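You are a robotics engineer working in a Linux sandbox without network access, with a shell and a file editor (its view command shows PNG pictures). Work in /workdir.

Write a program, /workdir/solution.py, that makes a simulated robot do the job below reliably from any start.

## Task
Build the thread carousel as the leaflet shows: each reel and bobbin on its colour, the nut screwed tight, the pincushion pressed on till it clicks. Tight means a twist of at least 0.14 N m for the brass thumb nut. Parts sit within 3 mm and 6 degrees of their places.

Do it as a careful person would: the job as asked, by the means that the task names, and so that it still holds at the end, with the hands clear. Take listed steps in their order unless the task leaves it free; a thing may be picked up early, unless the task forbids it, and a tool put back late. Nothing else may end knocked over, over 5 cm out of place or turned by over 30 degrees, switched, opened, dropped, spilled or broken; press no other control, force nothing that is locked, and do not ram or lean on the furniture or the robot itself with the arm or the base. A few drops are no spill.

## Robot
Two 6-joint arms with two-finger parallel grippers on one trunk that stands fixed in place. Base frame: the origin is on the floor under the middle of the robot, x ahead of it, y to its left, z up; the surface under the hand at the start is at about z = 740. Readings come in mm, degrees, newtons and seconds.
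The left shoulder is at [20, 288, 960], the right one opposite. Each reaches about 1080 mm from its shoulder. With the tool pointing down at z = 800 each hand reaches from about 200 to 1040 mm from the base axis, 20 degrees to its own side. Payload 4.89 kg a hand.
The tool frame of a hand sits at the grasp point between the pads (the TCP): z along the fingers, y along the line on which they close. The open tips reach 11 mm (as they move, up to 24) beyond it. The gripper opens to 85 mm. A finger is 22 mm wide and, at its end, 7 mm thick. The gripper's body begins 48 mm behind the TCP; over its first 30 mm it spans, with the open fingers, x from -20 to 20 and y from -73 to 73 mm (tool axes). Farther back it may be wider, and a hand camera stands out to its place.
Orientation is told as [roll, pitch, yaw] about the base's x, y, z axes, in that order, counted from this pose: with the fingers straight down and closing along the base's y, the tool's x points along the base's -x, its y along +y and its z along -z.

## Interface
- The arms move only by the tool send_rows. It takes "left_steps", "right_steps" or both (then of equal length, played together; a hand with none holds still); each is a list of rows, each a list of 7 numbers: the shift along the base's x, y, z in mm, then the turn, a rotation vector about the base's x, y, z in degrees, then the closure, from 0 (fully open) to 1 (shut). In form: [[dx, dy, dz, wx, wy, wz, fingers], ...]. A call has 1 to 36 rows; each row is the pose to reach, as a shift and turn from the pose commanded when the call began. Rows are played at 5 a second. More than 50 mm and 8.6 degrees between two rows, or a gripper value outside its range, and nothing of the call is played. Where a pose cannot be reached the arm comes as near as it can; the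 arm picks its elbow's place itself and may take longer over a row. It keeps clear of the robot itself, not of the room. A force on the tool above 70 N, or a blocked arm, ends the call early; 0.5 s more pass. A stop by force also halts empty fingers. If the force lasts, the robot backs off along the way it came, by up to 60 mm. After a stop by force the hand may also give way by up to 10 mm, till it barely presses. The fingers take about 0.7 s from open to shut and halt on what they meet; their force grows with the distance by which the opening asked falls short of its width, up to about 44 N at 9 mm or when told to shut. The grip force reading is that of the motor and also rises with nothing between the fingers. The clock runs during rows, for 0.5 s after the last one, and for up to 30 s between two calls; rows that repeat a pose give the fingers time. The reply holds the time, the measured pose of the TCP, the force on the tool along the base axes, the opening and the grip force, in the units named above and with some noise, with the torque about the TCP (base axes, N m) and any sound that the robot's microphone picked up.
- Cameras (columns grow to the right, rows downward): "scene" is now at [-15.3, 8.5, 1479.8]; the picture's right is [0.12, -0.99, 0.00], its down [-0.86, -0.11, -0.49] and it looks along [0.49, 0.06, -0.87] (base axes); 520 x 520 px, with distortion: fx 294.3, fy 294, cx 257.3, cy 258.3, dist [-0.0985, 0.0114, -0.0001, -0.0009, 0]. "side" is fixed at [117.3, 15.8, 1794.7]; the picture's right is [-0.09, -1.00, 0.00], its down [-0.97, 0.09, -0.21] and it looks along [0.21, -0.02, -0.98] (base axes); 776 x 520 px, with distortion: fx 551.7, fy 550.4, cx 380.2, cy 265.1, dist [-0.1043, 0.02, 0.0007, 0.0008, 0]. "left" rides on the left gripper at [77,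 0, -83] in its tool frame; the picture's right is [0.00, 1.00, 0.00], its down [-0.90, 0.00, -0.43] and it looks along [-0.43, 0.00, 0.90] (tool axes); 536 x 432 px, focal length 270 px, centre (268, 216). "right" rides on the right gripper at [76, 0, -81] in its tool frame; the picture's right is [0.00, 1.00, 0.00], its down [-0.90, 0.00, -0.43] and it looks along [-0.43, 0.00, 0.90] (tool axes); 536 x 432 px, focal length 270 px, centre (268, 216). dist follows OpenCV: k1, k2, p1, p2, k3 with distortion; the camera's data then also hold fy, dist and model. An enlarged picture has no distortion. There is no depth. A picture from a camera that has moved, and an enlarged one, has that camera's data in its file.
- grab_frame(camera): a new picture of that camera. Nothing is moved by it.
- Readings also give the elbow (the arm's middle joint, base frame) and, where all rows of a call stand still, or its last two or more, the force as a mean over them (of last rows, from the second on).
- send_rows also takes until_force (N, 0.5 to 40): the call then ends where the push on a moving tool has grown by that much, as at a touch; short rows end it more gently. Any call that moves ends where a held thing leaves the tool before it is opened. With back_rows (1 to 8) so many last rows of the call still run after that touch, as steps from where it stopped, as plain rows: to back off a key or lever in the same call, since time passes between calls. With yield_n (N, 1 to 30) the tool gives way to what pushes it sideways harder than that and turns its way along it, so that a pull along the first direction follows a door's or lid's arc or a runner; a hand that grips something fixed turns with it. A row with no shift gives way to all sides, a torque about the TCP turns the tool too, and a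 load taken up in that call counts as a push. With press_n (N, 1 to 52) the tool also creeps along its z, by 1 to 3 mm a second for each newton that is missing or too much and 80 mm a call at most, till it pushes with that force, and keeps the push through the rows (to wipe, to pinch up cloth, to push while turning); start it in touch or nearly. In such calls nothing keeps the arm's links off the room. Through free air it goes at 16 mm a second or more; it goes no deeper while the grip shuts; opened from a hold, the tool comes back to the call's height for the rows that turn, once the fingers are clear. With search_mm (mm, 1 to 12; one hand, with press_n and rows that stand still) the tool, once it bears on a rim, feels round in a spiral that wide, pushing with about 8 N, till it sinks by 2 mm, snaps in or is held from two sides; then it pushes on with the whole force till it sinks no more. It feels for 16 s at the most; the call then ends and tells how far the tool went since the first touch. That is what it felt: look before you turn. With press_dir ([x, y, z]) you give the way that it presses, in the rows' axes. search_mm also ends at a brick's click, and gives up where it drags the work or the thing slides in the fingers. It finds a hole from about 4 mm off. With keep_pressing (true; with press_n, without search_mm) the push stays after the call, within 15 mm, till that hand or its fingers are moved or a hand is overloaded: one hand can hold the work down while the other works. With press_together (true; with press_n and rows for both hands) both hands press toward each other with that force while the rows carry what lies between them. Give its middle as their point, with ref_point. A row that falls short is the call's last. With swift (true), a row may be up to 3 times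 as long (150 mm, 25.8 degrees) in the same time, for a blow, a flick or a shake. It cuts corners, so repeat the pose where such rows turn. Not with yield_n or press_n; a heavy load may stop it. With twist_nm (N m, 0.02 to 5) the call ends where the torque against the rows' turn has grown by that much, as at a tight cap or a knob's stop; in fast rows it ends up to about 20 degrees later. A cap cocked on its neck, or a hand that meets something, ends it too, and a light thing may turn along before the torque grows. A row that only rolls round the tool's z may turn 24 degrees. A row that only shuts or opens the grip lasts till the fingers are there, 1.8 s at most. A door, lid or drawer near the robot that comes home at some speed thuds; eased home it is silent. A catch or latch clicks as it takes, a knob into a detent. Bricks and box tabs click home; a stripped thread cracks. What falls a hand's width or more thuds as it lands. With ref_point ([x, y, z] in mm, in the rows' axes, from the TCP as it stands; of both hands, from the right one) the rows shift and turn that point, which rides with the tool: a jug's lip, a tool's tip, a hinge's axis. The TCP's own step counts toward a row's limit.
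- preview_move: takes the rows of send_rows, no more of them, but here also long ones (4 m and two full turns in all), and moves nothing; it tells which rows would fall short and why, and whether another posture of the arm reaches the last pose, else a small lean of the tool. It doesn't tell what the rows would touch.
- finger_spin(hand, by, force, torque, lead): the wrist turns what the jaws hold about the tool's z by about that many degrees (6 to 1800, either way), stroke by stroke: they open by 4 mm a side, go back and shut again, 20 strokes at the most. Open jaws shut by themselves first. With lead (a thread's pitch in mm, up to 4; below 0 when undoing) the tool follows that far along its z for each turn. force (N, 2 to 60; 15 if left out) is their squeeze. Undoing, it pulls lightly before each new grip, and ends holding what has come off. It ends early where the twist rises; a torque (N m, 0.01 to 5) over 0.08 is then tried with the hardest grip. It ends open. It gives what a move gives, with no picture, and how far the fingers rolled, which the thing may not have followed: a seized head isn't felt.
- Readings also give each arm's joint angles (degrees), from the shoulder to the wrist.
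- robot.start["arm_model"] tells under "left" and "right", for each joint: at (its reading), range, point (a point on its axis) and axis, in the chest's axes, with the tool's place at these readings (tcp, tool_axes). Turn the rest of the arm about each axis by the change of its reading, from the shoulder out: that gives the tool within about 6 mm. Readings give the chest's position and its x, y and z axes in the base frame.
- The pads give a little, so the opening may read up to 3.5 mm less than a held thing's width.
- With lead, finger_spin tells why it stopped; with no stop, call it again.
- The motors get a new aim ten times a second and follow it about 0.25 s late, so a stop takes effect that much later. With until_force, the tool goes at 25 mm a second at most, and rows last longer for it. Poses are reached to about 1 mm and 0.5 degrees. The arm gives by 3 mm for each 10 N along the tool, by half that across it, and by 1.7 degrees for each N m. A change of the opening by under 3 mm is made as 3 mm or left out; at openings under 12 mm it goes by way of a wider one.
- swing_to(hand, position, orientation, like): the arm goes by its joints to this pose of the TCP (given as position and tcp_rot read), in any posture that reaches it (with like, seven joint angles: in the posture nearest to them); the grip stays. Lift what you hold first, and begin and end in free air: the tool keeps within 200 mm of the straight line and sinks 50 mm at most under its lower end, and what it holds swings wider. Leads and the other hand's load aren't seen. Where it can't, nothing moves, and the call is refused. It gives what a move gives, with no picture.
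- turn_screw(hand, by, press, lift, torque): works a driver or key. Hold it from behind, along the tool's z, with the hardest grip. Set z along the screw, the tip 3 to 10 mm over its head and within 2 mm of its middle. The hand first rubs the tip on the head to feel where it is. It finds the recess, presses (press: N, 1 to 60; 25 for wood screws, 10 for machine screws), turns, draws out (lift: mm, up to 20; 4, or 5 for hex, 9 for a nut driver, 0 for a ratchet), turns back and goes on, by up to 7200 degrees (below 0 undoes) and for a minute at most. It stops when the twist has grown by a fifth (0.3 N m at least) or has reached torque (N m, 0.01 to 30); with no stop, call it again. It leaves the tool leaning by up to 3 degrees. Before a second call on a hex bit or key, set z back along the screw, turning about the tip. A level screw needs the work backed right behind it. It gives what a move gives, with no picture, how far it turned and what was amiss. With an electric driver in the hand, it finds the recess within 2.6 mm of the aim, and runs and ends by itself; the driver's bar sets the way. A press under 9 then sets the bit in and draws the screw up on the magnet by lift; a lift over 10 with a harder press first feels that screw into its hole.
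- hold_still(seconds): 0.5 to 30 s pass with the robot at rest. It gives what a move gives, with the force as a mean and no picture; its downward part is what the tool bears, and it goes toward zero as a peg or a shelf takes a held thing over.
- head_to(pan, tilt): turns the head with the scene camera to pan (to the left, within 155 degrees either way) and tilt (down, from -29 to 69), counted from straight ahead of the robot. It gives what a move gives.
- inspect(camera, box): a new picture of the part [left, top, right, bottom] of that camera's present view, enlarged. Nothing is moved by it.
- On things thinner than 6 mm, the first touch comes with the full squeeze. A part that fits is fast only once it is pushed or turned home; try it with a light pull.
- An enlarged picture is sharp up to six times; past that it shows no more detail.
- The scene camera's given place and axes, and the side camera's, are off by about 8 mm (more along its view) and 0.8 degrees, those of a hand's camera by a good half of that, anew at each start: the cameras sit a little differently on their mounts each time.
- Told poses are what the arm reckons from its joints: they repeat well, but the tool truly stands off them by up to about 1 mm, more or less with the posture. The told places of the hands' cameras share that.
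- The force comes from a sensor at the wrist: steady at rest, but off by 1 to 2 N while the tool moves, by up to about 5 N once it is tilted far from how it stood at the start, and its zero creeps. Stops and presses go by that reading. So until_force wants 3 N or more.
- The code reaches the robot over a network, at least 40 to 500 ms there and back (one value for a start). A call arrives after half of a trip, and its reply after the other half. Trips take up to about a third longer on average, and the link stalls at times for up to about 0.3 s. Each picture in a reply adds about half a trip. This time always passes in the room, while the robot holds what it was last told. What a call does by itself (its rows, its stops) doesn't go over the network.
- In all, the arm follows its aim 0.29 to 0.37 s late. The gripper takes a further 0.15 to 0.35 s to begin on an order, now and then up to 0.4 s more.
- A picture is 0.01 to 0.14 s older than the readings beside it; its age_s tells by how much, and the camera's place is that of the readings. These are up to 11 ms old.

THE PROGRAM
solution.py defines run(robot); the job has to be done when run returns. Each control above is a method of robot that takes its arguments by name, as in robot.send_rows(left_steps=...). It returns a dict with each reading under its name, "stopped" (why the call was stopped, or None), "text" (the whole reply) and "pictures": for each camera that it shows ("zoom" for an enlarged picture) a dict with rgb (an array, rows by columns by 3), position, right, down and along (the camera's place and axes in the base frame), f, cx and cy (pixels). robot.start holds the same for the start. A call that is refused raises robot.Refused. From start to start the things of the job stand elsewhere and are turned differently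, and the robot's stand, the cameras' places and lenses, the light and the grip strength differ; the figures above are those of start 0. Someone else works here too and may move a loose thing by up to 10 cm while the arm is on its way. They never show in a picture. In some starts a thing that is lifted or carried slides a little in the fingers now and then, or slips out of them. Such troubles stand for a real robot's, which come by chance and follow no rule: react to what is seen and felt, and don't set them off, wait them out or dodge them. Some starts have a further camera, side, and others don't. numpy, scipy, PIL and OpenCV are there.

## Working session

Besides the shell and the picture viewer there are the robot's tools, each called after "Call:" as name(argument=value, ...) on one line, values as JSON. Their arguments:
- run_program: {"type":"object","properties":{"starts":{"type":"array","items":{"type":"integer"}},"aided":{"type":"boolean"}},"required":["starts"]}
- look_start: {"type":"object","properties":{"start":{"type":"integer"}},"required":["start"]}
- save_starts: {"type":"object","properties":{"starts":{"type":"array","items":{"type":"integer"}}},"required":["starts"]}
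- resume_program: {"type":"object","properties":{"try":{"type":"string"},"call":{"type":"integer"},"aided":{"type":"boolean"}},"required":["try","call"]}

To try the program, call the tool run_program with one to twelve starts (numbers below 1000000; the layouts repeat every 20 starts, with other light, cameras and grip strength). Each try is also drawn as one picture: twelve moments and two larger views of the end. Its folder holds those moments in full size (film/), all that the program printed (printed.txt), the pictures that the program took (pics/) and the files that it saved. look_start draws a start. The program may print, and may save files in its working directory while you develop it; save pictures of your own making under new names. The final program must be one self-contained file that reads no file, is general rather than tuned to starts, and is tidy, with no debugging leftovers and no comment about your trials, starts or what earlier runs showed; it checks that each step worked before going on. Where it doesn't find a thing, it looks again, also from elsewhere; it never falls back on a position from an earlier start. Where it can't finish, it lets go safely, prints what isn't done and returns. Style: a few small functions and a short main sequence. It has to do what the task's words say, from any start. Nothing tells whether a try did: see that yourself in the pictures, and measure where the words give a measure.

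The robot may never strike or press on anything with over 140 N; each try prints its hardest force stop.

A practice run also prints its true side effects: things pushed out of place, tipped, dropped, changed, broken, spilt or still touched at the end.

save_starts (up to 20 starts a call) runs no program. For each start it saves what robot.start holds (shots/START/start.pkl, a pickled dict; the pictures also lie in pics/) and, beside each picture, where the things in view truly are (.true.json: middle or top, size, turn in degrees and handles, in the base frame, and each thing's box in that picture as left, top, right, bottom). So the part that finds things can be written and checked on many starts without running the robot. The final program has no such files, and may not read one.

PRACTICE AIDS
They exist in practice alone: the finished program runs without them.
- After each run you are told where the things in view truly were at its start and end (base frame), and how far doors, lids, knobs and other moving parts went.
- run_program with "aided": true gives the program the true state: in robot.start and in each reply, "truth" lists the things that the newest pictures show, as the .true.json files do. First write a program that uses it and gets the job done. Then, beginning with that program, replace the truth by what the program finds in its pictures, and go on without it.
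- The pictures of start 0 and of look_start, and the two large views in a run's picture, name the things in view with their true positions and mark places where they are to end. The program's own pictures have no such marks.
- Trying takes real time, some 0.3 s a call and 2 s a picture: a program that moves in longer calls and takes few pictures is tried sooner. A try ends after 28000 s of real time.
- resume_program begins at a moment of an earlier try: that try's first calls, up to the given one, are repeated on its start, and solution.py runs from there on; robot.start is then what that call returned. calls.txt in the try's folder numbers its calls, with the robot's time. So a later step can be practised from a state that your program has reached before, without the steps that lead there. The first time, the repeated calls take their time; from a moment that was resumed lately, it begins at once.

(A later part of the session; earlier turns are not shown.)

Call:
run_program(starts=[4,5,7,11], aided=true)

```text
start 4: the program ran to its end; ended at 408 s after 189 calls; force stops 0; side effects: none; picture: runs/025_start4/film.png
truly, at the start (base frame, mm): carousel foot middle [468.0, 127.0, 826.0], turned -6.0 degrees; white bearing ring middle [327.0, 297.0, 750.0], turned -90.0 degrees; large turntable middle [501.0, 427.0, 763.0], turned -90.0 degrees; long brown spacer middle [573.0, 291.0, 765.0], turned 129.0 degrees; white bearing ring middle [391.0, 275.0, 750.0], turned -160.0 degrees; small turntable middle [345.0, 427.0, 758.0], turned -90.0 degrees; black collar middle [452.0, 289.0, 751.0], turned -145.0 degrees; red cotton reel middle [596.0, -53.0, 759.0], turned -80.0 degrees; red plastic bobbin middle [327.0, -83.0, 751.0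], turned -47.0 degrees; orange cotton reel middle [478.0, -24.0, 764.0], turned 46.0 degrees; orange plastic bobbin middle [441.0, -297.0, 746.0], turned -99.0 degrees; yellow cotton reel middle [536.0, -169.0, 764.0], turned -90.0 degrees; yellow plastic bobbin middle [335.0, -37.0, 751.0], turned -90.0 degrees; green cotton reel middle [445.0, -94.0, 764.0], turned 42.0 degrees; green plastic bobbin middle [297.0, -174.0, 751.0], turned 108.0 degrees; blue cotton reel middle [536.0, -103.0, 764.0], turned -90.0 degrees
truly, at the end (base frame, mm): carousel foot middle [468.0, 127.0, 826.0], turned -6.0 degrees; white bearing ring middle [327.0, 297.0, 750.0], turned -90.0 degrees; large turntable middle [501.0, 427.0, 763.0], turned -90.0 degrees; long brown spacer middle [569.0, 221.0, 760.0], turned 129.0 degrees; white bearing ring middle [391.0, 275.0, 750.0], turned -160.0 degrees; small turntable middle [345.0, 427.0, 758.0], turned -90.0 degrees; black collar middle [378.0, 217.0, 746.0], turned -158.0 degrees; red cotton reel middle [1035.0, -94.0, 754.0], turned 180.0 degrees; red plastic bobbin middle [327.0, -83.0, 751.0], turned -46.0 degrees; orange cotton reel middle [478.0, -24.0, 764.0], turned 46.0 degrees; orange plastic bobbin middle [441.0, -297.0, 746.0], turned -99.0 degrees; yellow cotton reel middle [536.0, -169.0, 764.0], turned -90.0 degrees; yellow plastic bobbin middle [335.0, -37.0, 751.0], turned -90.0 degrees; green cotton reel middle [445.0, -94.0, 764.0], turned 42.0 degrees; green plastic bobbin middle [297.0, -174.0, 751.0], turned 108.0 degrees; blue cotton reel middle [536.0, -103.0, 764.0], turned -90.0 degrees

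start 5: the program ran to its end; ended at 590 s after 276 calls; force stops 0; side effects: none; picture: runs/025_start5/film.png
truly, at the start (base frame, mm): carousel foot middle [667.0, 131.0, 826.0], turned -94.0 degrees; white bearing ring middle [551.0, 325.0, 750.0], turned 96.0 degrees; large turntable middle [701.0, 427.0, 763.0], turned -90.0 degrees; long brown spacer middle [775.0, 287.0, 765.0], turned 86.0 degrees; white bearing ring middle [626.0, 303.0, 750.0], turned -116.0 degrees; small turntable middle [556.0, 420.0, 758.0], turned -173.0 degrees; black collar middle [825.0, 365.0, 746.0], turned 41.0 degrees; red cotton reel middle [735.0, -118.0, 764.0], turned 30.0 degrees; red plastic bobbin middle [565.0, -235.0, 751.0], turned -107.0 degrees; orange cotton reel middle [589.0, -41.0, 764.0], turned -100.0 degrees; orange plastic bobbin middle [544.0, -169.0, 751.0], turned 20.0 degrees; yellow cotton reel middle [736.0, -169.0, 764.0], turned -90.0 degrees; yellow plastic bobbin middle [605.0, -90.0, 751.0], turned 171.0 degrees; green cotton reel middle [731.0, -33.0, 764.0], turned -93.0 degrees; green plastic bobbin middle [545.0, -96.0, 751.0], turned 62.0 degrees; blue cotton reel middle [829.0, -170.0, 759.0], turned -71.0 degrees
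truly, at the end (base frame, mm):

start 7: the program ran to its end; ended at 426 s after 204 calls; force stops 0; side effects: none; picture: runs/025_start7/film.png
truly, at the start (base frame, mm): carousel foot middle [518.0, 139.0, 826.0], turned -88.0 degrees; white bearing ring middle [366.0, 347.0, 750.0], turned -47.0 degrees; large turntable middle [546.0, 429.0, 763.0], turned -93.0 degrees; long brown spacer middle [616.0, 275.0, 765.0], turned 25.0 degrees; white bearing ring middle [683.0, 417.0, 745.0], turned -26.0 degrees; small turntable middle [390.0, 435.0, 758.0], turned -93.0 degrees; black collar middle [447.0, 320.0, 751.0], turned -49.0 degrees; red cotton reel middle [657.0, -70.0, 759.0], turned 98.0 degrees; red plastic bobbin middle [467.0, -23.0, 751.0], turned -14.0 degrees; orange cotton reel middle [522.0, -37.0, 764.0], turned -90.0 degrees; orange plastic bobbin middle [425.0, -32.0, 751.0], turned 74.0 degrees; yellow cotton reel middle [575.0, -194.0, 764.0], turned -139.0 degrees; yellow plastic bobbin middle [373.0, -198.0, 751.0], turned -93.0 degrees; green cotton reel middle [526.0, -121.0, 764.0], turned 73.0 degrees; green plastic bobbin middle [455.0, -70.0, 751.0], turned 103.0 degrees; blue cotton reel middle [587.0, -68.0, 764.0], turned 0.0 degrees
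truly, at the end (base frame, mm): carousel foot middle [518.0, 139.0, 826.0], turned -88.0 degrees; white bearing ring middle [366.0, 347.0, 750.0], turned -47.0 degrees; large turntable middle [546.0, 429.0, 763.0], turned -93.0 degrees; long brown spacer middle [670.0, 277.0, 760.0], turned 25.0 degrees; white bearing ring middle [683.0, 417.0, 745.0], turned -26.0 degrees; small turntable middle [390.0, 435.0, 758.0], turned -93.0 degrees; black collar middle [447.0, 320.0, 751.0], turned -49.0 degrees; red cotton reel middle [657.0, -70.0, 759.0], turned 98.0 degrees; red plastic bobbin middle [450.0, -36.0, 755.0], turned -11.0 degrees; orange cotton reel middle [522.0, -37.0, 764.0], turned -90.0 degrees; orange plastic bobbin middle [425.0, -32.0, 751.0], turned 74.0 degrees; yellow cotton reel middle [575.0, -194.0, 764.0], turned -139.0 degrees; yellow plastic bobbin middle [376.0, -201.0, 751.0], turned -91.0 degrees; green cotton reel middle [511.0, -322.0, 755.0], turned 164.0 degrees; green plastic bobbin middle [454.0, -77.0, 751.0], turned 104.0 degrees; blue cotton reel middle [587.0, -68.0, 764.0], turned 0.0 degrees

start 11: the program ran to its end; ended at 484 s after 231 calls; force stops 0; side effects: none; picture: runs/025_start11/film.png
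truly, at the start (base frame, mm): carousel foot middle [512.0, -20.0, 826.0], turned -117.0 degrees; white bearing ring middle [374.0, 180.0, 750.0], turned 95.0 degrees; large turntable middle [551.0, 277.0, 763.0], turned -90.0 degrees; long brown spacer middle [611.0, 177.0, 765.0], turned 142.0 degrees; white bearing ring middle [485.0, 124.0, 750.0], turned 59.0 degrees; small turntable middle [395.0, 277.0, 758.0], turned -90.0 degrees; black collar middle [549.0, 119.0, 751.0], turned 175.0 degrees; red cotton reel middle [670.0, -265.0, 759.0], turned 89.0 degrees; red plastic bobbin middle [385.0, -202.0, 751.0], turned -114.0 degrees; orange cotton reel middle [504.0, -175.0, 764.0], turned 145.0 degrees; orange plastic bobbin middle [410.0, -272.0, 751.0], turned -8.0 degrees; yellow cotton reel middle [595.0, -348.0, 764.0], turned 108.0 degrees; yellow plastic bobbin middle [348.0, -310.0, 751.0], turned 110.0 degrees; green cotton reel middle [582.0, -173.0, 764.0], turned -143.0 degrees; green plastic bobbin middle [347.0, -446.0, 746.0], turned 31.0 degrees; blue cotton reel middle [603.0, -288.0, 764.0], turned -91.0 degrees
truly, at the end (base frame, mm): carousel foot middle [561.0, 7.0, 826.0], turned -118.0 degrees; white bearing ring middle [374.0, 180.0, 750.0], turned 95.0 degrees; large turntable middle [551.0, 277.0, 763.0], turned -90.0 degrees; long brown spacer middle [679.0, 180.0, 760.0], turned 148.0 degrees; white bearing ring middle [485.0, 124.0, 750.0], turned 59.0 degrees; small turntable middle [395.0, 277.0, 758.0], turned -90.0 degrees; black collar middle [549.0, 119.0, 751.0], turned 175.0 degrees; red cotton reel middle [670.0, -265.0, 759.0], turned 89.0 degrees; red plastic bobbin middle [371.0, -110.0, 746.0], turned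 -76.0 degrees; orange cotton reel middle [504.0, -175.0, 764.0], turned 145.0 degrees; orange plastic bobbin middle [410.0, -272.0, 751.0], turned -8.0 degrees; yellow cotton reel middle [595.0, -348.0, 764.0], turned 108.0 degrees; yellow plastic bobbin middle [348.0, -310.0, 751.0], turned 110.0 degrees; green cotton reel middle [603.0, -110.0, 759.0], turned -110.0 degrees; green plastic bobbin middle [347.0, -446.0, 746.0], turned 31.0 degrees; blue cotton reel middle [603.0, -288.0, 764.0], turned -91.0 degrees
```

```bash
cd /workdir/runs; for s in 4 5 7 11; do echo "== $s"; grep -E "STEP|LAID|GOT|TROUBLE|lying|STOP|thud" 025_start$s/log.txt | cut -c1-175; done
```

```text
== 4
  49.3 STEP reel red
  91.9 LAID
 181.1    lying []
 183.0    lying [(np.float32(0.33687314), array([557.92, -15.03, 758.  ]), np.float64(0.0))]
 185.4    lying []
 188.3    lying [(np.float32(0.25299987), array([ 724.21, -363.82,  758.  ]), np.float64(120.0))]
 188.3 TROUBLE it is not to be seen
 188.3 STEP bobbin blue
 227.3 LAID
 257.0 TROUBLE it is no longer where it was
 259.4 STEP spacer None
 290.8   move left [573.24 290.99 830.  ] -0.11 65 err [ -0.74  -0.19 117.4 ] [ 0.   -2.    0.11] F [ 0.4 -2.  -0.7] w 22.0 STOP
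 290.8 TROUBLE the left hand was held up
 306.5   move left [568.22 221.23 787.89] 0.0 0.04 err [ 0.38 -0.03  4.81] [-0.1  -0.14 -0.2 ] F [1.1 0.5 1.1] w 22.0 STOP
 312.3 STEP collar None
 347.9 LAID
 386.4 GOT Fit(top=array([-0.17,  0.13, 14.62]), axis=array([ 0.  ,  0.01, -1.  ]), support=np.float32(0.8479316))
 401.9   move left [378.74 216.99 761.62] -70.0 0.22 err [-0.54  0.31  5.08] [ 0.2   0.08 -0.3 ] F [-0.4  0.4  1.1] w 24.1 STOP
== 5
  47.0 STEP reel purple
  88.7 LAID
 174.0    lying [(np.float32(0.53203696), array([700.39, -62.44, 758.  ]), np.float64(172.0))]
 174.0 TROUBLE it lies where it cannot be gripped
 175.2 STEP bobbin yellow
 210.0 LAID
 246.7 GOT Fit(top=array([ 0.46, -0.05, 14.63]), axis=array([ 0.01, -0.  , -1.  ]), support=np.float32(0.90881324))
 261.5   move right [ 678.65 -288.59  761.63] -80.0 0.64 err [ 0.05 -0.21  5.37] [ 0.   -0.04 -0.1 ] F [-0.4  0.7  0.1] w 20.4 STOP
 266.0 STEP spacer None
 308.2 LAID
 394.8    lying [(np.float32(0.50571084), array([706.72, 278.49, 754.  ]), np.float64(136.0))]
 409.2   move left [699.88 285.1  764.29] 316.0 -35 err [0.12 0.1  6.31] [ 0.  -0.1 -0.1] F [ 0.8 -0.6  0.4] w 30.0 STOP
 438.2   move left [761.64 240.25 764.5 ] 80.0 54.9 err [ 0.46 -0.05  5.6 ] [-0.3  0.1 -0.2] F [ 1.3 -1.1  1.2] w 22.0 STOP
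 464.1 GOT Fit(top=array([-0.49,  0.08, 12.75]), axis=array([-0.  ,  0.01, -1.  ]), support=np.float32(0.96876734))
 477.6   move left [758.04 221.56 787.75] 80.0 -0.18 err [0.16 0.34 4.45] [0.1  0.18 0.1 ] F [ 0.4 -0.3  0.5] w 22.0 STOP
 483.1 STEP collar None
 524.1 LAID
 565.8 GOT Fit(top=array([ 1.45, -0.13, 16.51]), axis=array([-0.28, -0.01, -0.96]), support=np.float32(0.57483804))
 585.4   move left [825.24 327.01 763.24] 0.0 -16.46 err [-0.24  0.69  4.16] [ 0.   -0.24 -0.1 ] F [ 0.7 -0.3  0.4] w 24.0 STOP
== 7
  45.7 STEP reel green
  87.2 LAID
 140.3 GOT Fit(top=array([ 0.67, -0.07,  6.04]), axis=array([-0.01, -0.01, -1.  ]), support=np.float32(0.96639925))
 150.8   move right [ 518.96 -295.12  796.04] -130.0 -0.33 err [ 0.24 -0.38 22.36] [0.2  0.23 0.  ] F [-0.3  0.4  1.4] w 29.3 STOP
 155.2 STEP bobbin red
 189.7 LAID
 275.9    lying [(np.float32(0.6005904), array([450.54, -35.93, 753.25]), np.float64(80.0))]
 275.9 TROUBLE it lies where it cannot be gripped
 277.1 STEP spacer None
 308.7   move left [616.66 275.21 830.  ] 0.06 65 err [ -1.46  -0.81 103.6 ] [-0.5  -2.3  -0.46] F [-0.9 -1.2  0. ] w 22.1 STOP
 308.7 TROUBLE the left hand was held up
 324.2   move left [669.39 277.63 787.19] 0.0 -0.36 err [ 0.51 -0.13  4.41] [0.1  0.06 0.  ] F [-0.2  0.   0.4] w 22.1 STOP
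 328.9 STEP nut None
 368.4 LAID
 407.3 GOT Fit(top=array([7.78, 0.03, 8.97]), axis=array([ 0.01,  0.01, -1.  ]), support=np.float32(0.7106779))
 421.6   move right [ 366.91 -297.03  758.9 ] 20.0 0.5 err [-0.31 -0.07  5.3 ] [ 0.  -0.1 -0.2] F [0.2 0.1 0.3] w 29.3 STOP
== 11
  48.1 STEP reel green
  81.2 LAID
 163.8    lying [(np.float32(0.575682), array([ 581. , -174.3,  758. ]), np.float64(0.0))]
 179.2   move right [ 571.95 -174.3   763.64] 0.0 -35 err [0.35 0.1  6.16] [ 0.1  0.  -0.1] F [ 0.6  0.7 -0.1] w 37.7 STOP
 205.2   move right [ 605.41 -124.01  763.1 ] -80.0 55.0 err [0.09 0.11 3.7 ] [ 0.   0.1 -0.3] F [ 1.3  0.4 -1. ] w 29.2 STOP
 230.4 GOT Fit(top=array([ 0.36, -0.01,  6.81]), axis=array([-0.01, -0.  , -1.  ]), support=np.float32(0.9574034))
 243.8   move right [ 602.9  -110.64  779.81] -80.0 -0.53 err [-0.1  -0.16  4.79] [ 0.1  -0.07  0.  ] F [0.5 0.1 0.6] w 29.2 STOP
 248.4 STEP bobbin red
 282.4 LAID
 319.1 GOT Fit(top=array([ 1.15, -0.1 , 16.11]), axis=array([-0.03,  0.  , -1.  ]), support=np.float32(0.8042305))
 333.1   move right [ 370.31 -110.93  763.13] 0.0 -1.82 err [0.59 0.43 6.87] [-0.2  -0.08 -0.1 ] F [ 0.2 -0.7  0.5] w 20.4 STOP
 337.6 STEP spacer None
 367.5   move left [611.19 177.15 830.  ] 0.06 65 err [ 5.91 -0.85 82.4 ] [-1.1  -2.6  -0.96] F [ 1.8  1.5 -3.4] w 22.1 STOP
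 367.5 TROUBLE the left hand was held up
 382.7   move left [679.17 179.56 787.51] 0.0 -0.06 err [0.03 0.24 3.69] [0.1  0.26 0.  ] F [0.6 0.2 0.1] w 22.1 STOP
 387.8 STEP nut None
 425.5 LAID
 459.9 GOT Fit(top=array([ 0.46, -0.03, 13.41]), axis=array([ 0.01, -0.  , -1.  ]), support=np.float32(0.46456206))
 478.8   move right [ 663.48 -205.31  763.4 ] 0.0 0.52 err [0.12 0.11 0.6 ] [ 0.    0.08 -0.1 ] F [0.2 0.2 0.8] w 29.6 STOP
```

```bash
cd /workdir/runs; awk '/227.3 LAID/,/STEP spacer/' 025_start4/log.txt | grep -v choose | cut -c1-170; echo; awk '/425.5 LAID/,0' 025_start11/log.txt | grep -v "choose\|part [rb]" | cut -c1-170;  echo; awk '/368.4 LAID/,0' 025_start7/log.txt | grep -v "choose\|part [rb]" | cut -c1-170
```

```text
 227.3 LAID
 230.8   move right [ 431.38 -146.2   991.23] 0 13.5 err [ 0.32 -0.1  -0.13] [ 0.  -0.1  0.1] F [0.1 0.7 0.8] w 85.0 
 230.8    pic 110
 234.5   move right [ 434.4  -269.12  990.  ] 75 -12.5 err [0.4  0.22 0.3 ] [-0.2  0.   0. ] F [-0.1  0.2  0.1] w 85.0 
 234.5    pic 112
 238.0   move right [ 483.21 -146.2   980.23] 0 0 err [-0.01  0.   -0.13] [ 0.  -0.1  0. ] F [0.  0.  0.2] w 85.0 
 238.0    pic 114
 241.5   move right [438.08 -26.11 990.  ] -75 -12.5 err [-0.18  0.21 -0.2 ] [-0.1 -0.2  0.2] F [0.4 0.5 0. ] w 85.0 
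 241.5    pic 116
 241.5    part pincushion None [ 440.51 -197.08  772.64] 1 0.58 0.0 [  3.34   4.   160.8 ]
 241.5    part bobbin purple [418.38 -39.12 756.92] -68 0.31 0.0 [  2.77   4.   189.46]
 241.5    part reel green [445.3  -94.08 783.09] 97 0.35 0.0 [  2.74   4.   141.28]
 241.5    part reel purple [ 534.28 -226.88  783.01] -65 0.33 0.0 [  2.66   4.   135.09]
 241.5    part bobbin orange [ 441.63 -296.91  751.96] 26 0.62 0.0 [  2.64   4.   232.14]
 241.5    part bobbin blue [377.4  -55.08 756.78] -143 0.44 0.0 [  2.63   4.   229.71]
 241.5    part reel blue [ 536.09 -103.    783.01] -137 0.42 0.0 [  2.62   4.   152.85]
 241.5    part nut None [ 374.37 -126.01  758.39] 40 0.59 0.0 [  2.55   4.   226.33]
 241.5    part reel yellow [ 536.17 -169.03  783.19] 45 0.67 0.0 [  2.48   4.   221.16]
 241.5    part reel orange [478.27 -24.15 783.  ] 23 0.64 0.0 [  2.16   4.   216.13]
 241.5    part bobbin yellow [335.39 -36.98 757.12] 47 0.54 0.0 [  1.87   3.   243.07]
 241.5    part bobbin red [327.42 -82.93 756.76] 0 0.65 0.0 [  1.87   3.   247.49]
 241.5    part bobbin green [ 297.57 -173.95  756.53] 120 0.41 0.0 [  1.83   3.   212.6 ]
 241.5   FETCH right
 246.1   move right [ 406.61 -129.55  980.  ] -70.0 0 err [-0.41  0.25 -0.3 ] [0.  0.  0.1] F [0.7 0.9 0.5] w 28.0 
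 246.1    pic 118
 246.1    spot 10.25 [(0.76, array([ 0.25, -0.03,  0.  ])), (0.15, array([-6.61, -3.08,  0.  ]))]
 246.1    fit [377.77 -55.12 756.81] [ 0.36 -0.04  0.03] 0.81
 249.1   move right [377.77 -55.12 948.  ] -30.0 0 err [-0.27  0.12  0.5 ] [-0.1 -0.1 -0.3] F [0.  0.7 0.8] w 28.0 
 257.0   move right [377.77 -55.12 802.94] -30.0 0 err [-0.07 -0.28  0.16] [-0.1 -0.1 -0.3] F [0.1 0.7 0.8] w 28.0 
 257.0    pic 122
 257.0    spot 10.25 []
 257.0 TROUBLE it is no longer where it was
 259.4   move right [377.75 -55.18 980.02] -30.06 -0.02 err [-0.25 -0.12 -0.22] [0.   0.12 0.26] F [0.2 0.9 0.1] w 28.0 
 259.4 STEP spacer None

 425.5 LAID
 427.8 TEXT 205 send_rows ['hardest press of base, trunk or arm so far: 80 N']
 427.8   move right [ 477.64 -291.6   990.8 ] 0 13.5 err [ 0.46 -0.3   0.2 ] [-0.1  0.2 -0.2] F [0.2 0.1 0.4] w 85.3 
 427.8    pic 206
 430.9 TEXT 207 send_rows ['hardest press of base, trunk or arm so far: 80 N']
 430.9   move right [ 477.44 -413.23  990.  ] 75 -12.5 err [-0.14  0.03  0.2 ] [ 0.   0.1 -0.1] F [ 0.7  1.2 -1.2] w 85.3 
 430.9    pic 208
 434.1 TEXT 209 send_rows ['hardest press of base, trunk or arm so far: 80 N']
 434.1   move right [ 529.84 -291.6   980.  ] 0 0 err [-0.24 -0.2   0.3 ] [-0.1  0.1  0.2] F [ 0.6 -0.2 -0.5] w 85.3 
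 434.1    pic 210
 437.4 TEXT 211 send_rows ['hardest press of base, trunk or arm so far: 80 N']
 437.4   move right [ 484.66 -175.51  990.  ] -75 -12.5 err [-0.36 -0.09 -0.1 ] [ 0.  -0.3 -0.2] F [0.4 0.  0.2] w 85.3 
 437.4    pic 212
 437.4    part pincushion None [ 482.35 -323.98  773.2 ] 0 0.59 0.0 [  3.37   4.   136.02]
 437.4    part nut None [ 508.63 -251.94  758.03] 39 0.61 0.0 [  2.54   4.   139.49]
 437.4   FETCH right
 441.7 TEXT 213 send_rows ['hardest press of base, trunk or arm so far: 80 N']
 441.7   move right [ 526.81 -332.31  980.  ] -80.0 0 err [ 0.19  0.11 -0.1 ] [0.  0.2 0.1] F [-0.2  0.7 -0.2] w 38.1 
 441.7    pic 214
 441.7    spot 15 [(0.56, array([ 0.3 , -0.03,  0.  ])), (0.18, array([-4.61,  1.83,  0.  ]))]
 441.7    fit [ 508.85 -252.79  758.03] [ 0.23 -0.85 -0.  ] 0.41
 443.7 TEXT 215 send_rows ['hardest press of base, trunk or arm so far: 80 N']
 443.7   move right [ 508.85 -252.79  948.  ] -80.0 0 err [-0.15 -0.11  0.3 ] [0.  0.1 0.2] F [0.5 0.  0.3] w 38.1 
 448.6 TEXT 216 send_rows ['hardest press of base, trunk or arm so far: 80 N']
 451.1 TEXT 217 send_rows ['hardest press of base, trunk or arm so far: 80 N']
 451.1   move right [ 508.85 -252.79  803.59] -80.0 0 err [ 0.15 -0.11 -0.39] [0.  0.1 0.1] F [ 0.4 -0.5 -0.1] w 38.1 
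 451.1    pic 218
 451.1    spot 15 [(0.43, array([-0.1 ,  1.21,  0.  ]))]
 451.1    fit [ 508.75 -252.05  758.05] [-0.1   0.74  0.02] 0.32
 453.0 TEXT 219 send_rows ['hardest press of base, trunk or arm so far: 80 N']
 453.0   move right [ 508.75 -252.05  784.6 ] -80.0 0 err [0.45 0.25 0.1 ] [0.  0.1 0.1] F [ 0.  -0.5  0.5] w 38.1 
 455.2 TEXT 220 send_rows ['hardest press of base, trunk or arm so far: 80 N']
 455.2   move right [ 508.75 -252.05  769.1 ] -80.0 0 err [ 0.35 -0.55 -0.2 ] [0.  0.1 0.1] F [-0.2  0.2  0.3] w 38.1 
 456.5 TEXT 221 send_rows ['hardest press of base, trunk or arm so far: 80 N']
 458.0 TEXT 222 send_rows ['hardest press of base, trunk or arm so far: 80 N']
 458.0   move right [ 508.86 -252.25  781.03] -79.96 0.04 err [-0.06 -0.25  0.07] [0.   0.06 0.06] F [ 0.1 -0.4 -1. ] w 29.6 
 459.9 TEXT 223 send_rows ['hardest press of base, trunk or arm so far: 80 N']
 459.9   move right [ 508.85 -252.3   980.04] -79.95 0.05 err [-0.15 -0.3  -0.04] [0.   0.05 0.05] F [-0.1  0.4 -1. ] w 29.6 
 459.9    pic 224
 459.9    wide 0.46 0.47
 459.9    hold nut 0.5 [ 0.46 -0.03 13.41] moved [-0.1   0.12  2.56] [ 0.42 -0.01  0.  ] [-0.08  0.41] 0.46
 459.9 GOT Fit(top=array([ 0.46, -0.03, 13.41]), axis=array([ 0.01, -0.  , -1.  ]), support=np.float32(0.46456206))
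 465.7 TEXT 225 send_rows ['hardest press of base, trunk or arm so far: 80 N']
 465.7   move right [ 663.48 -205.31  980.41] 0.0 0.52 err [-0.18  0.31  0.09] [ 0.   -0.42 -0.1 ] F [-0.4  0.4 -0.8] w 29.6 
 470.6 TEXT 226 send_rows ['hardest press of base, trunk or arm so far: 80 N']
 475.5 TEXT 227 send_rows ['hardest press of base, trunk or arm so far: 80 N']
 475.5   move right [ 663.48 -205.31  780.4 ] 0.0 0.52 err [-0.18  0.11  0.3 ] [ 0.    0.08 -0.1 ] F [-0.2 -0.2  0.1] w 29.6 
 478.8 TEXT 228 send_rows ['hardest press of base, trunk or arm so far: 80 N']
 478.8   move right [ 663.48 -205.31  763.4 ] 0.0 0.52 err [0.12 0.11 0.6 ] [ 0.    0.08 -0.1 ] F [0.2 0.2 0.8] w 29.6 STOP
 480.1 TEXT 229 send_rows ['hardest press of base, trunk or arm so far: 80 N']
 481.6 TEXT 230 send_rows ['hardest press of base, trunk or arm so far: 80 N']
 481.6   move right [ 663.6  -205.2   780.52] -0.1 0.6 err [ 0.1   0.2  -0.22] [0. 0. 0.] F [-0.1  0.6 -0.4] w 38.4 
 483.5 TEXT 231 send_rows ['hardest press of base, trunk or arm so far: 80 N']
 483.5   move right [ 663.62 -205.16  980.48] -0.1 0.6 err [-0.22  0.16 -0.18] [0. 0. 0.] F [ 0.   0.1 -0.7] w 38.4 

 368.4 LAID
 371.5 TEXT 178 send_rows ['hardest press of base, trunk or arm so far: 80 N']
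 371.5   move right [ 480.41 -133.63  994.08] 0 13.5 err [ 0.19 -0.17 -0.08] [-0.1  0.  -0.1] F [-0.7  0.   0.4] w 85.2 
 371.5    pic 179
 374.8 TEXT 180 send_rows ['hardest press of base, trunk or arm so far: 80 N']
 374.8   move right [ 485.17 -258.67  990.  ] 75 -12.5 err [ 0.03 -0.33  0.  ] [-0.2 -0.2  0.3] F [0.5 0.1 0. ] w 85.2 
 374.8    pic 181
 378.1 TEXT 182 send_rows ['hardest press of base, trunk or arm so far: 80 N']
 378.1   move right [ 531.63 -133.63  982.6 ] 0 0 err [-0.53  0.33 -0.4 ] [-0.1  0.  -0.2] F [-0.1 -0.1 -0.1] w 84.7 
 378.1    pic 183
 381.4 TEXT 184 send_rows ['hardest press of base, trunk or arm so far: 80 N']
 381.4   move right [487.36 -10.28 990.  ] -75 -12.5 err [-0.56 -0.32 -0.2 ] [-0.1  0.1  0. ] F [-0.6 -0.1  0.3] w 84.7 
 381.4    pic 185
 381.4    part pincushion None [ 483.81 -235.27  770.62] 3 0.6 0.0 [  2.33   3.   146.95]
 381.4    part nut None [ 354.13 -216.7   758.02] 38 0.63 0.0 [  1.9    3.   222.24]
 381.4   FETCH right
 386.4 TEXT 186 send_rows ['hardest press of base, trunk or arm so far: 80 N']
 386.4   move right [ 381.46 -288.99  980.  ] -70.0 0 err [-0.46  0.29 -0.2 ] [0.2 0.1 0. ] F [-0.1  0.1  0.1] w 38.4 
 386.4    pic 187
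 386.4    spot 15 [(0.68, array([0.34, 0.18, 0.  ])), (0.17, array([-5.72, -8.59,  0.  ]))]
 386.4    fit [ 354.49 -216.59  757.99] [ 0.36  0.11 -0.03] 0.78
 390.6 TEXT 188 send_rows ['hardest press of base, trunk or arm so far: 80 N']
 390.6   move right [ 360.13 -214.54  948.  ] 20.0 0 err [-0.33  0.04 -0.3 ] [-0.2 -0.1 -0.3] F [-0.2  0.2  0.5] w 38.4 
 395.6 TEXT 189 send_rows ['hardest press of base, trunk or arm so far: 80 N']
 398.1 TEXT 190 send_rows ['hardest press of base, trunk or arm so far: 80 N']
 398.1   move right [ 360.13 -214.54  803.54] 20.0 0 err [-0.03  0.24 -0.34] [ 0.3 -0.1  0.2] F [-0.1  0.   0.5] w 38.4 
 398.1    pic 191
 398.1    spot 15 [(0.64, array([0.66, 0.52, 0.  ])), (0.13, array([-4.43,  0.1 ,  0.  ]))]
 398.1    fit [ 355.15 -215.97  758.03] [0.66 0.62 0.04] 0.64
 400.0 TEXT 192 send_rows ['hardest press of base, trunk or arm so far: 80 N']
 400.0   move right [ 360.79 -213.92  784.58] 20.0 0 err [-0.29 -0.48  0.12] [-0.2  0.   0.2] F [-0.2 -0.2  0.5] w 38.4 
 402.3 TEXT 193 send_rows ['hardest press of base, trunk or arm so far: 80 N']
 402.3   move right [ 360.79 -213.92  769.08] 20.0 0 err [ 0.61 -0.08  0.22] [-0.2  0.   0.2] F [ 0.2 -0.2  0.7] w 38.4 
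 403.9 TEXT 194 send_rows ['hardest press of base, trunk or arm so far: 80 N']
 405.4 TEXT 195 send_rows ['hardest press of base, trunk or arm so far: 80 N']
 405.4   move right [ 361.01 -213.95  781.16] 20.07 -0.0 err [ 0.19 -0.15 -0.16] [-0.2   0.    0.13] F [-0.1  0.1 -0.8] w 29.3 
 407.3 TEXT 196 send_rows ['hardest press of base, trunk or arm so far: 80 N']
 407.3   move right [ 361.05 -213.98  980.  ] 20.1 -0.0 err [0.25 0.28 0.2 ] [0.3 0.  0.1] F [ 0.1 -0.3 -0.1] w 29.3 
 407.3    pic 197
 407.3    hold nut 0.5 [7.78 0.03 8.97] moved [ 1.23 -0.31 -2.3 ] [0.5  0.52 0.  ] [-0.48 -0.15] 0.71
 407.3 GOT Fit(top=array([7.78, 0.03, 8.97]), axis=array([ 0.01,  0.01, -1.  ]), support=np.float32(0.7106779))
 409.1 TEXT 198 send_rows ['hardest press of base, trunk or arm so far: 80 N']
 409.1   move right [ 366.91 -297.03  980.4 ] 20.0 0.5 err [ 0.29 -0.07  0.2 ] [-0.1  0.3 -0.3] F [-0.3  0.1  0.2] w 29.3 
 414.0 TEXT 199 send_rows ['hardest press of base, trunk or arm so far: 80 N']
 418.9 TEXT 200 send_rows ['hardest press of base, trunk or arm so far: 80 N']
 418.9   move right [ 366.91 -297.03  775.9 ] 20.0 0.5 err [-0.41 -0.17 -0.3 ] [ 0.  -0.1 -0.2] F [-0.3 -0.4  0.3] w 29.3 
 421.6 TEXT 201 send_rows ['hardest press of base, trunk or arm so far: 80 N']
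 421.6   move right [ 366.91 -297.03  758.9 ] 20.0 0.5 err [-0.31 -0.07  5.3 ] [ 0.  -0.1 -0.2] F [0.2 0.1 0.3] w 29.3 STOP
 422.9 TEXT 202 send_rows ['hardest press of base, trunk or arm so far: 80 N']
 424.4 TEXT 203 send_rows ['hardest press of base, trunk or arm so far: 80 N']
 424.4   move right [ 366.6 -297.1  780.7] 19.8 0.4 err [ 0.3 -0.1  0. ] [0. 0. 0.] F [ 0.1 -0.1  0.1] w 37.9 
 426.3 TEXT 204 send_rows ['hardest press of base, trunk or arm so far: 80 N']
 426.3   move right [ 366.66 -297.12  980.32] 19.8 0.4 err [-0.06 -0.08 -0.42] [-0.1 -0.1  0. ] F [ 0.1 -0.3 -0.2] w 37.9 
```

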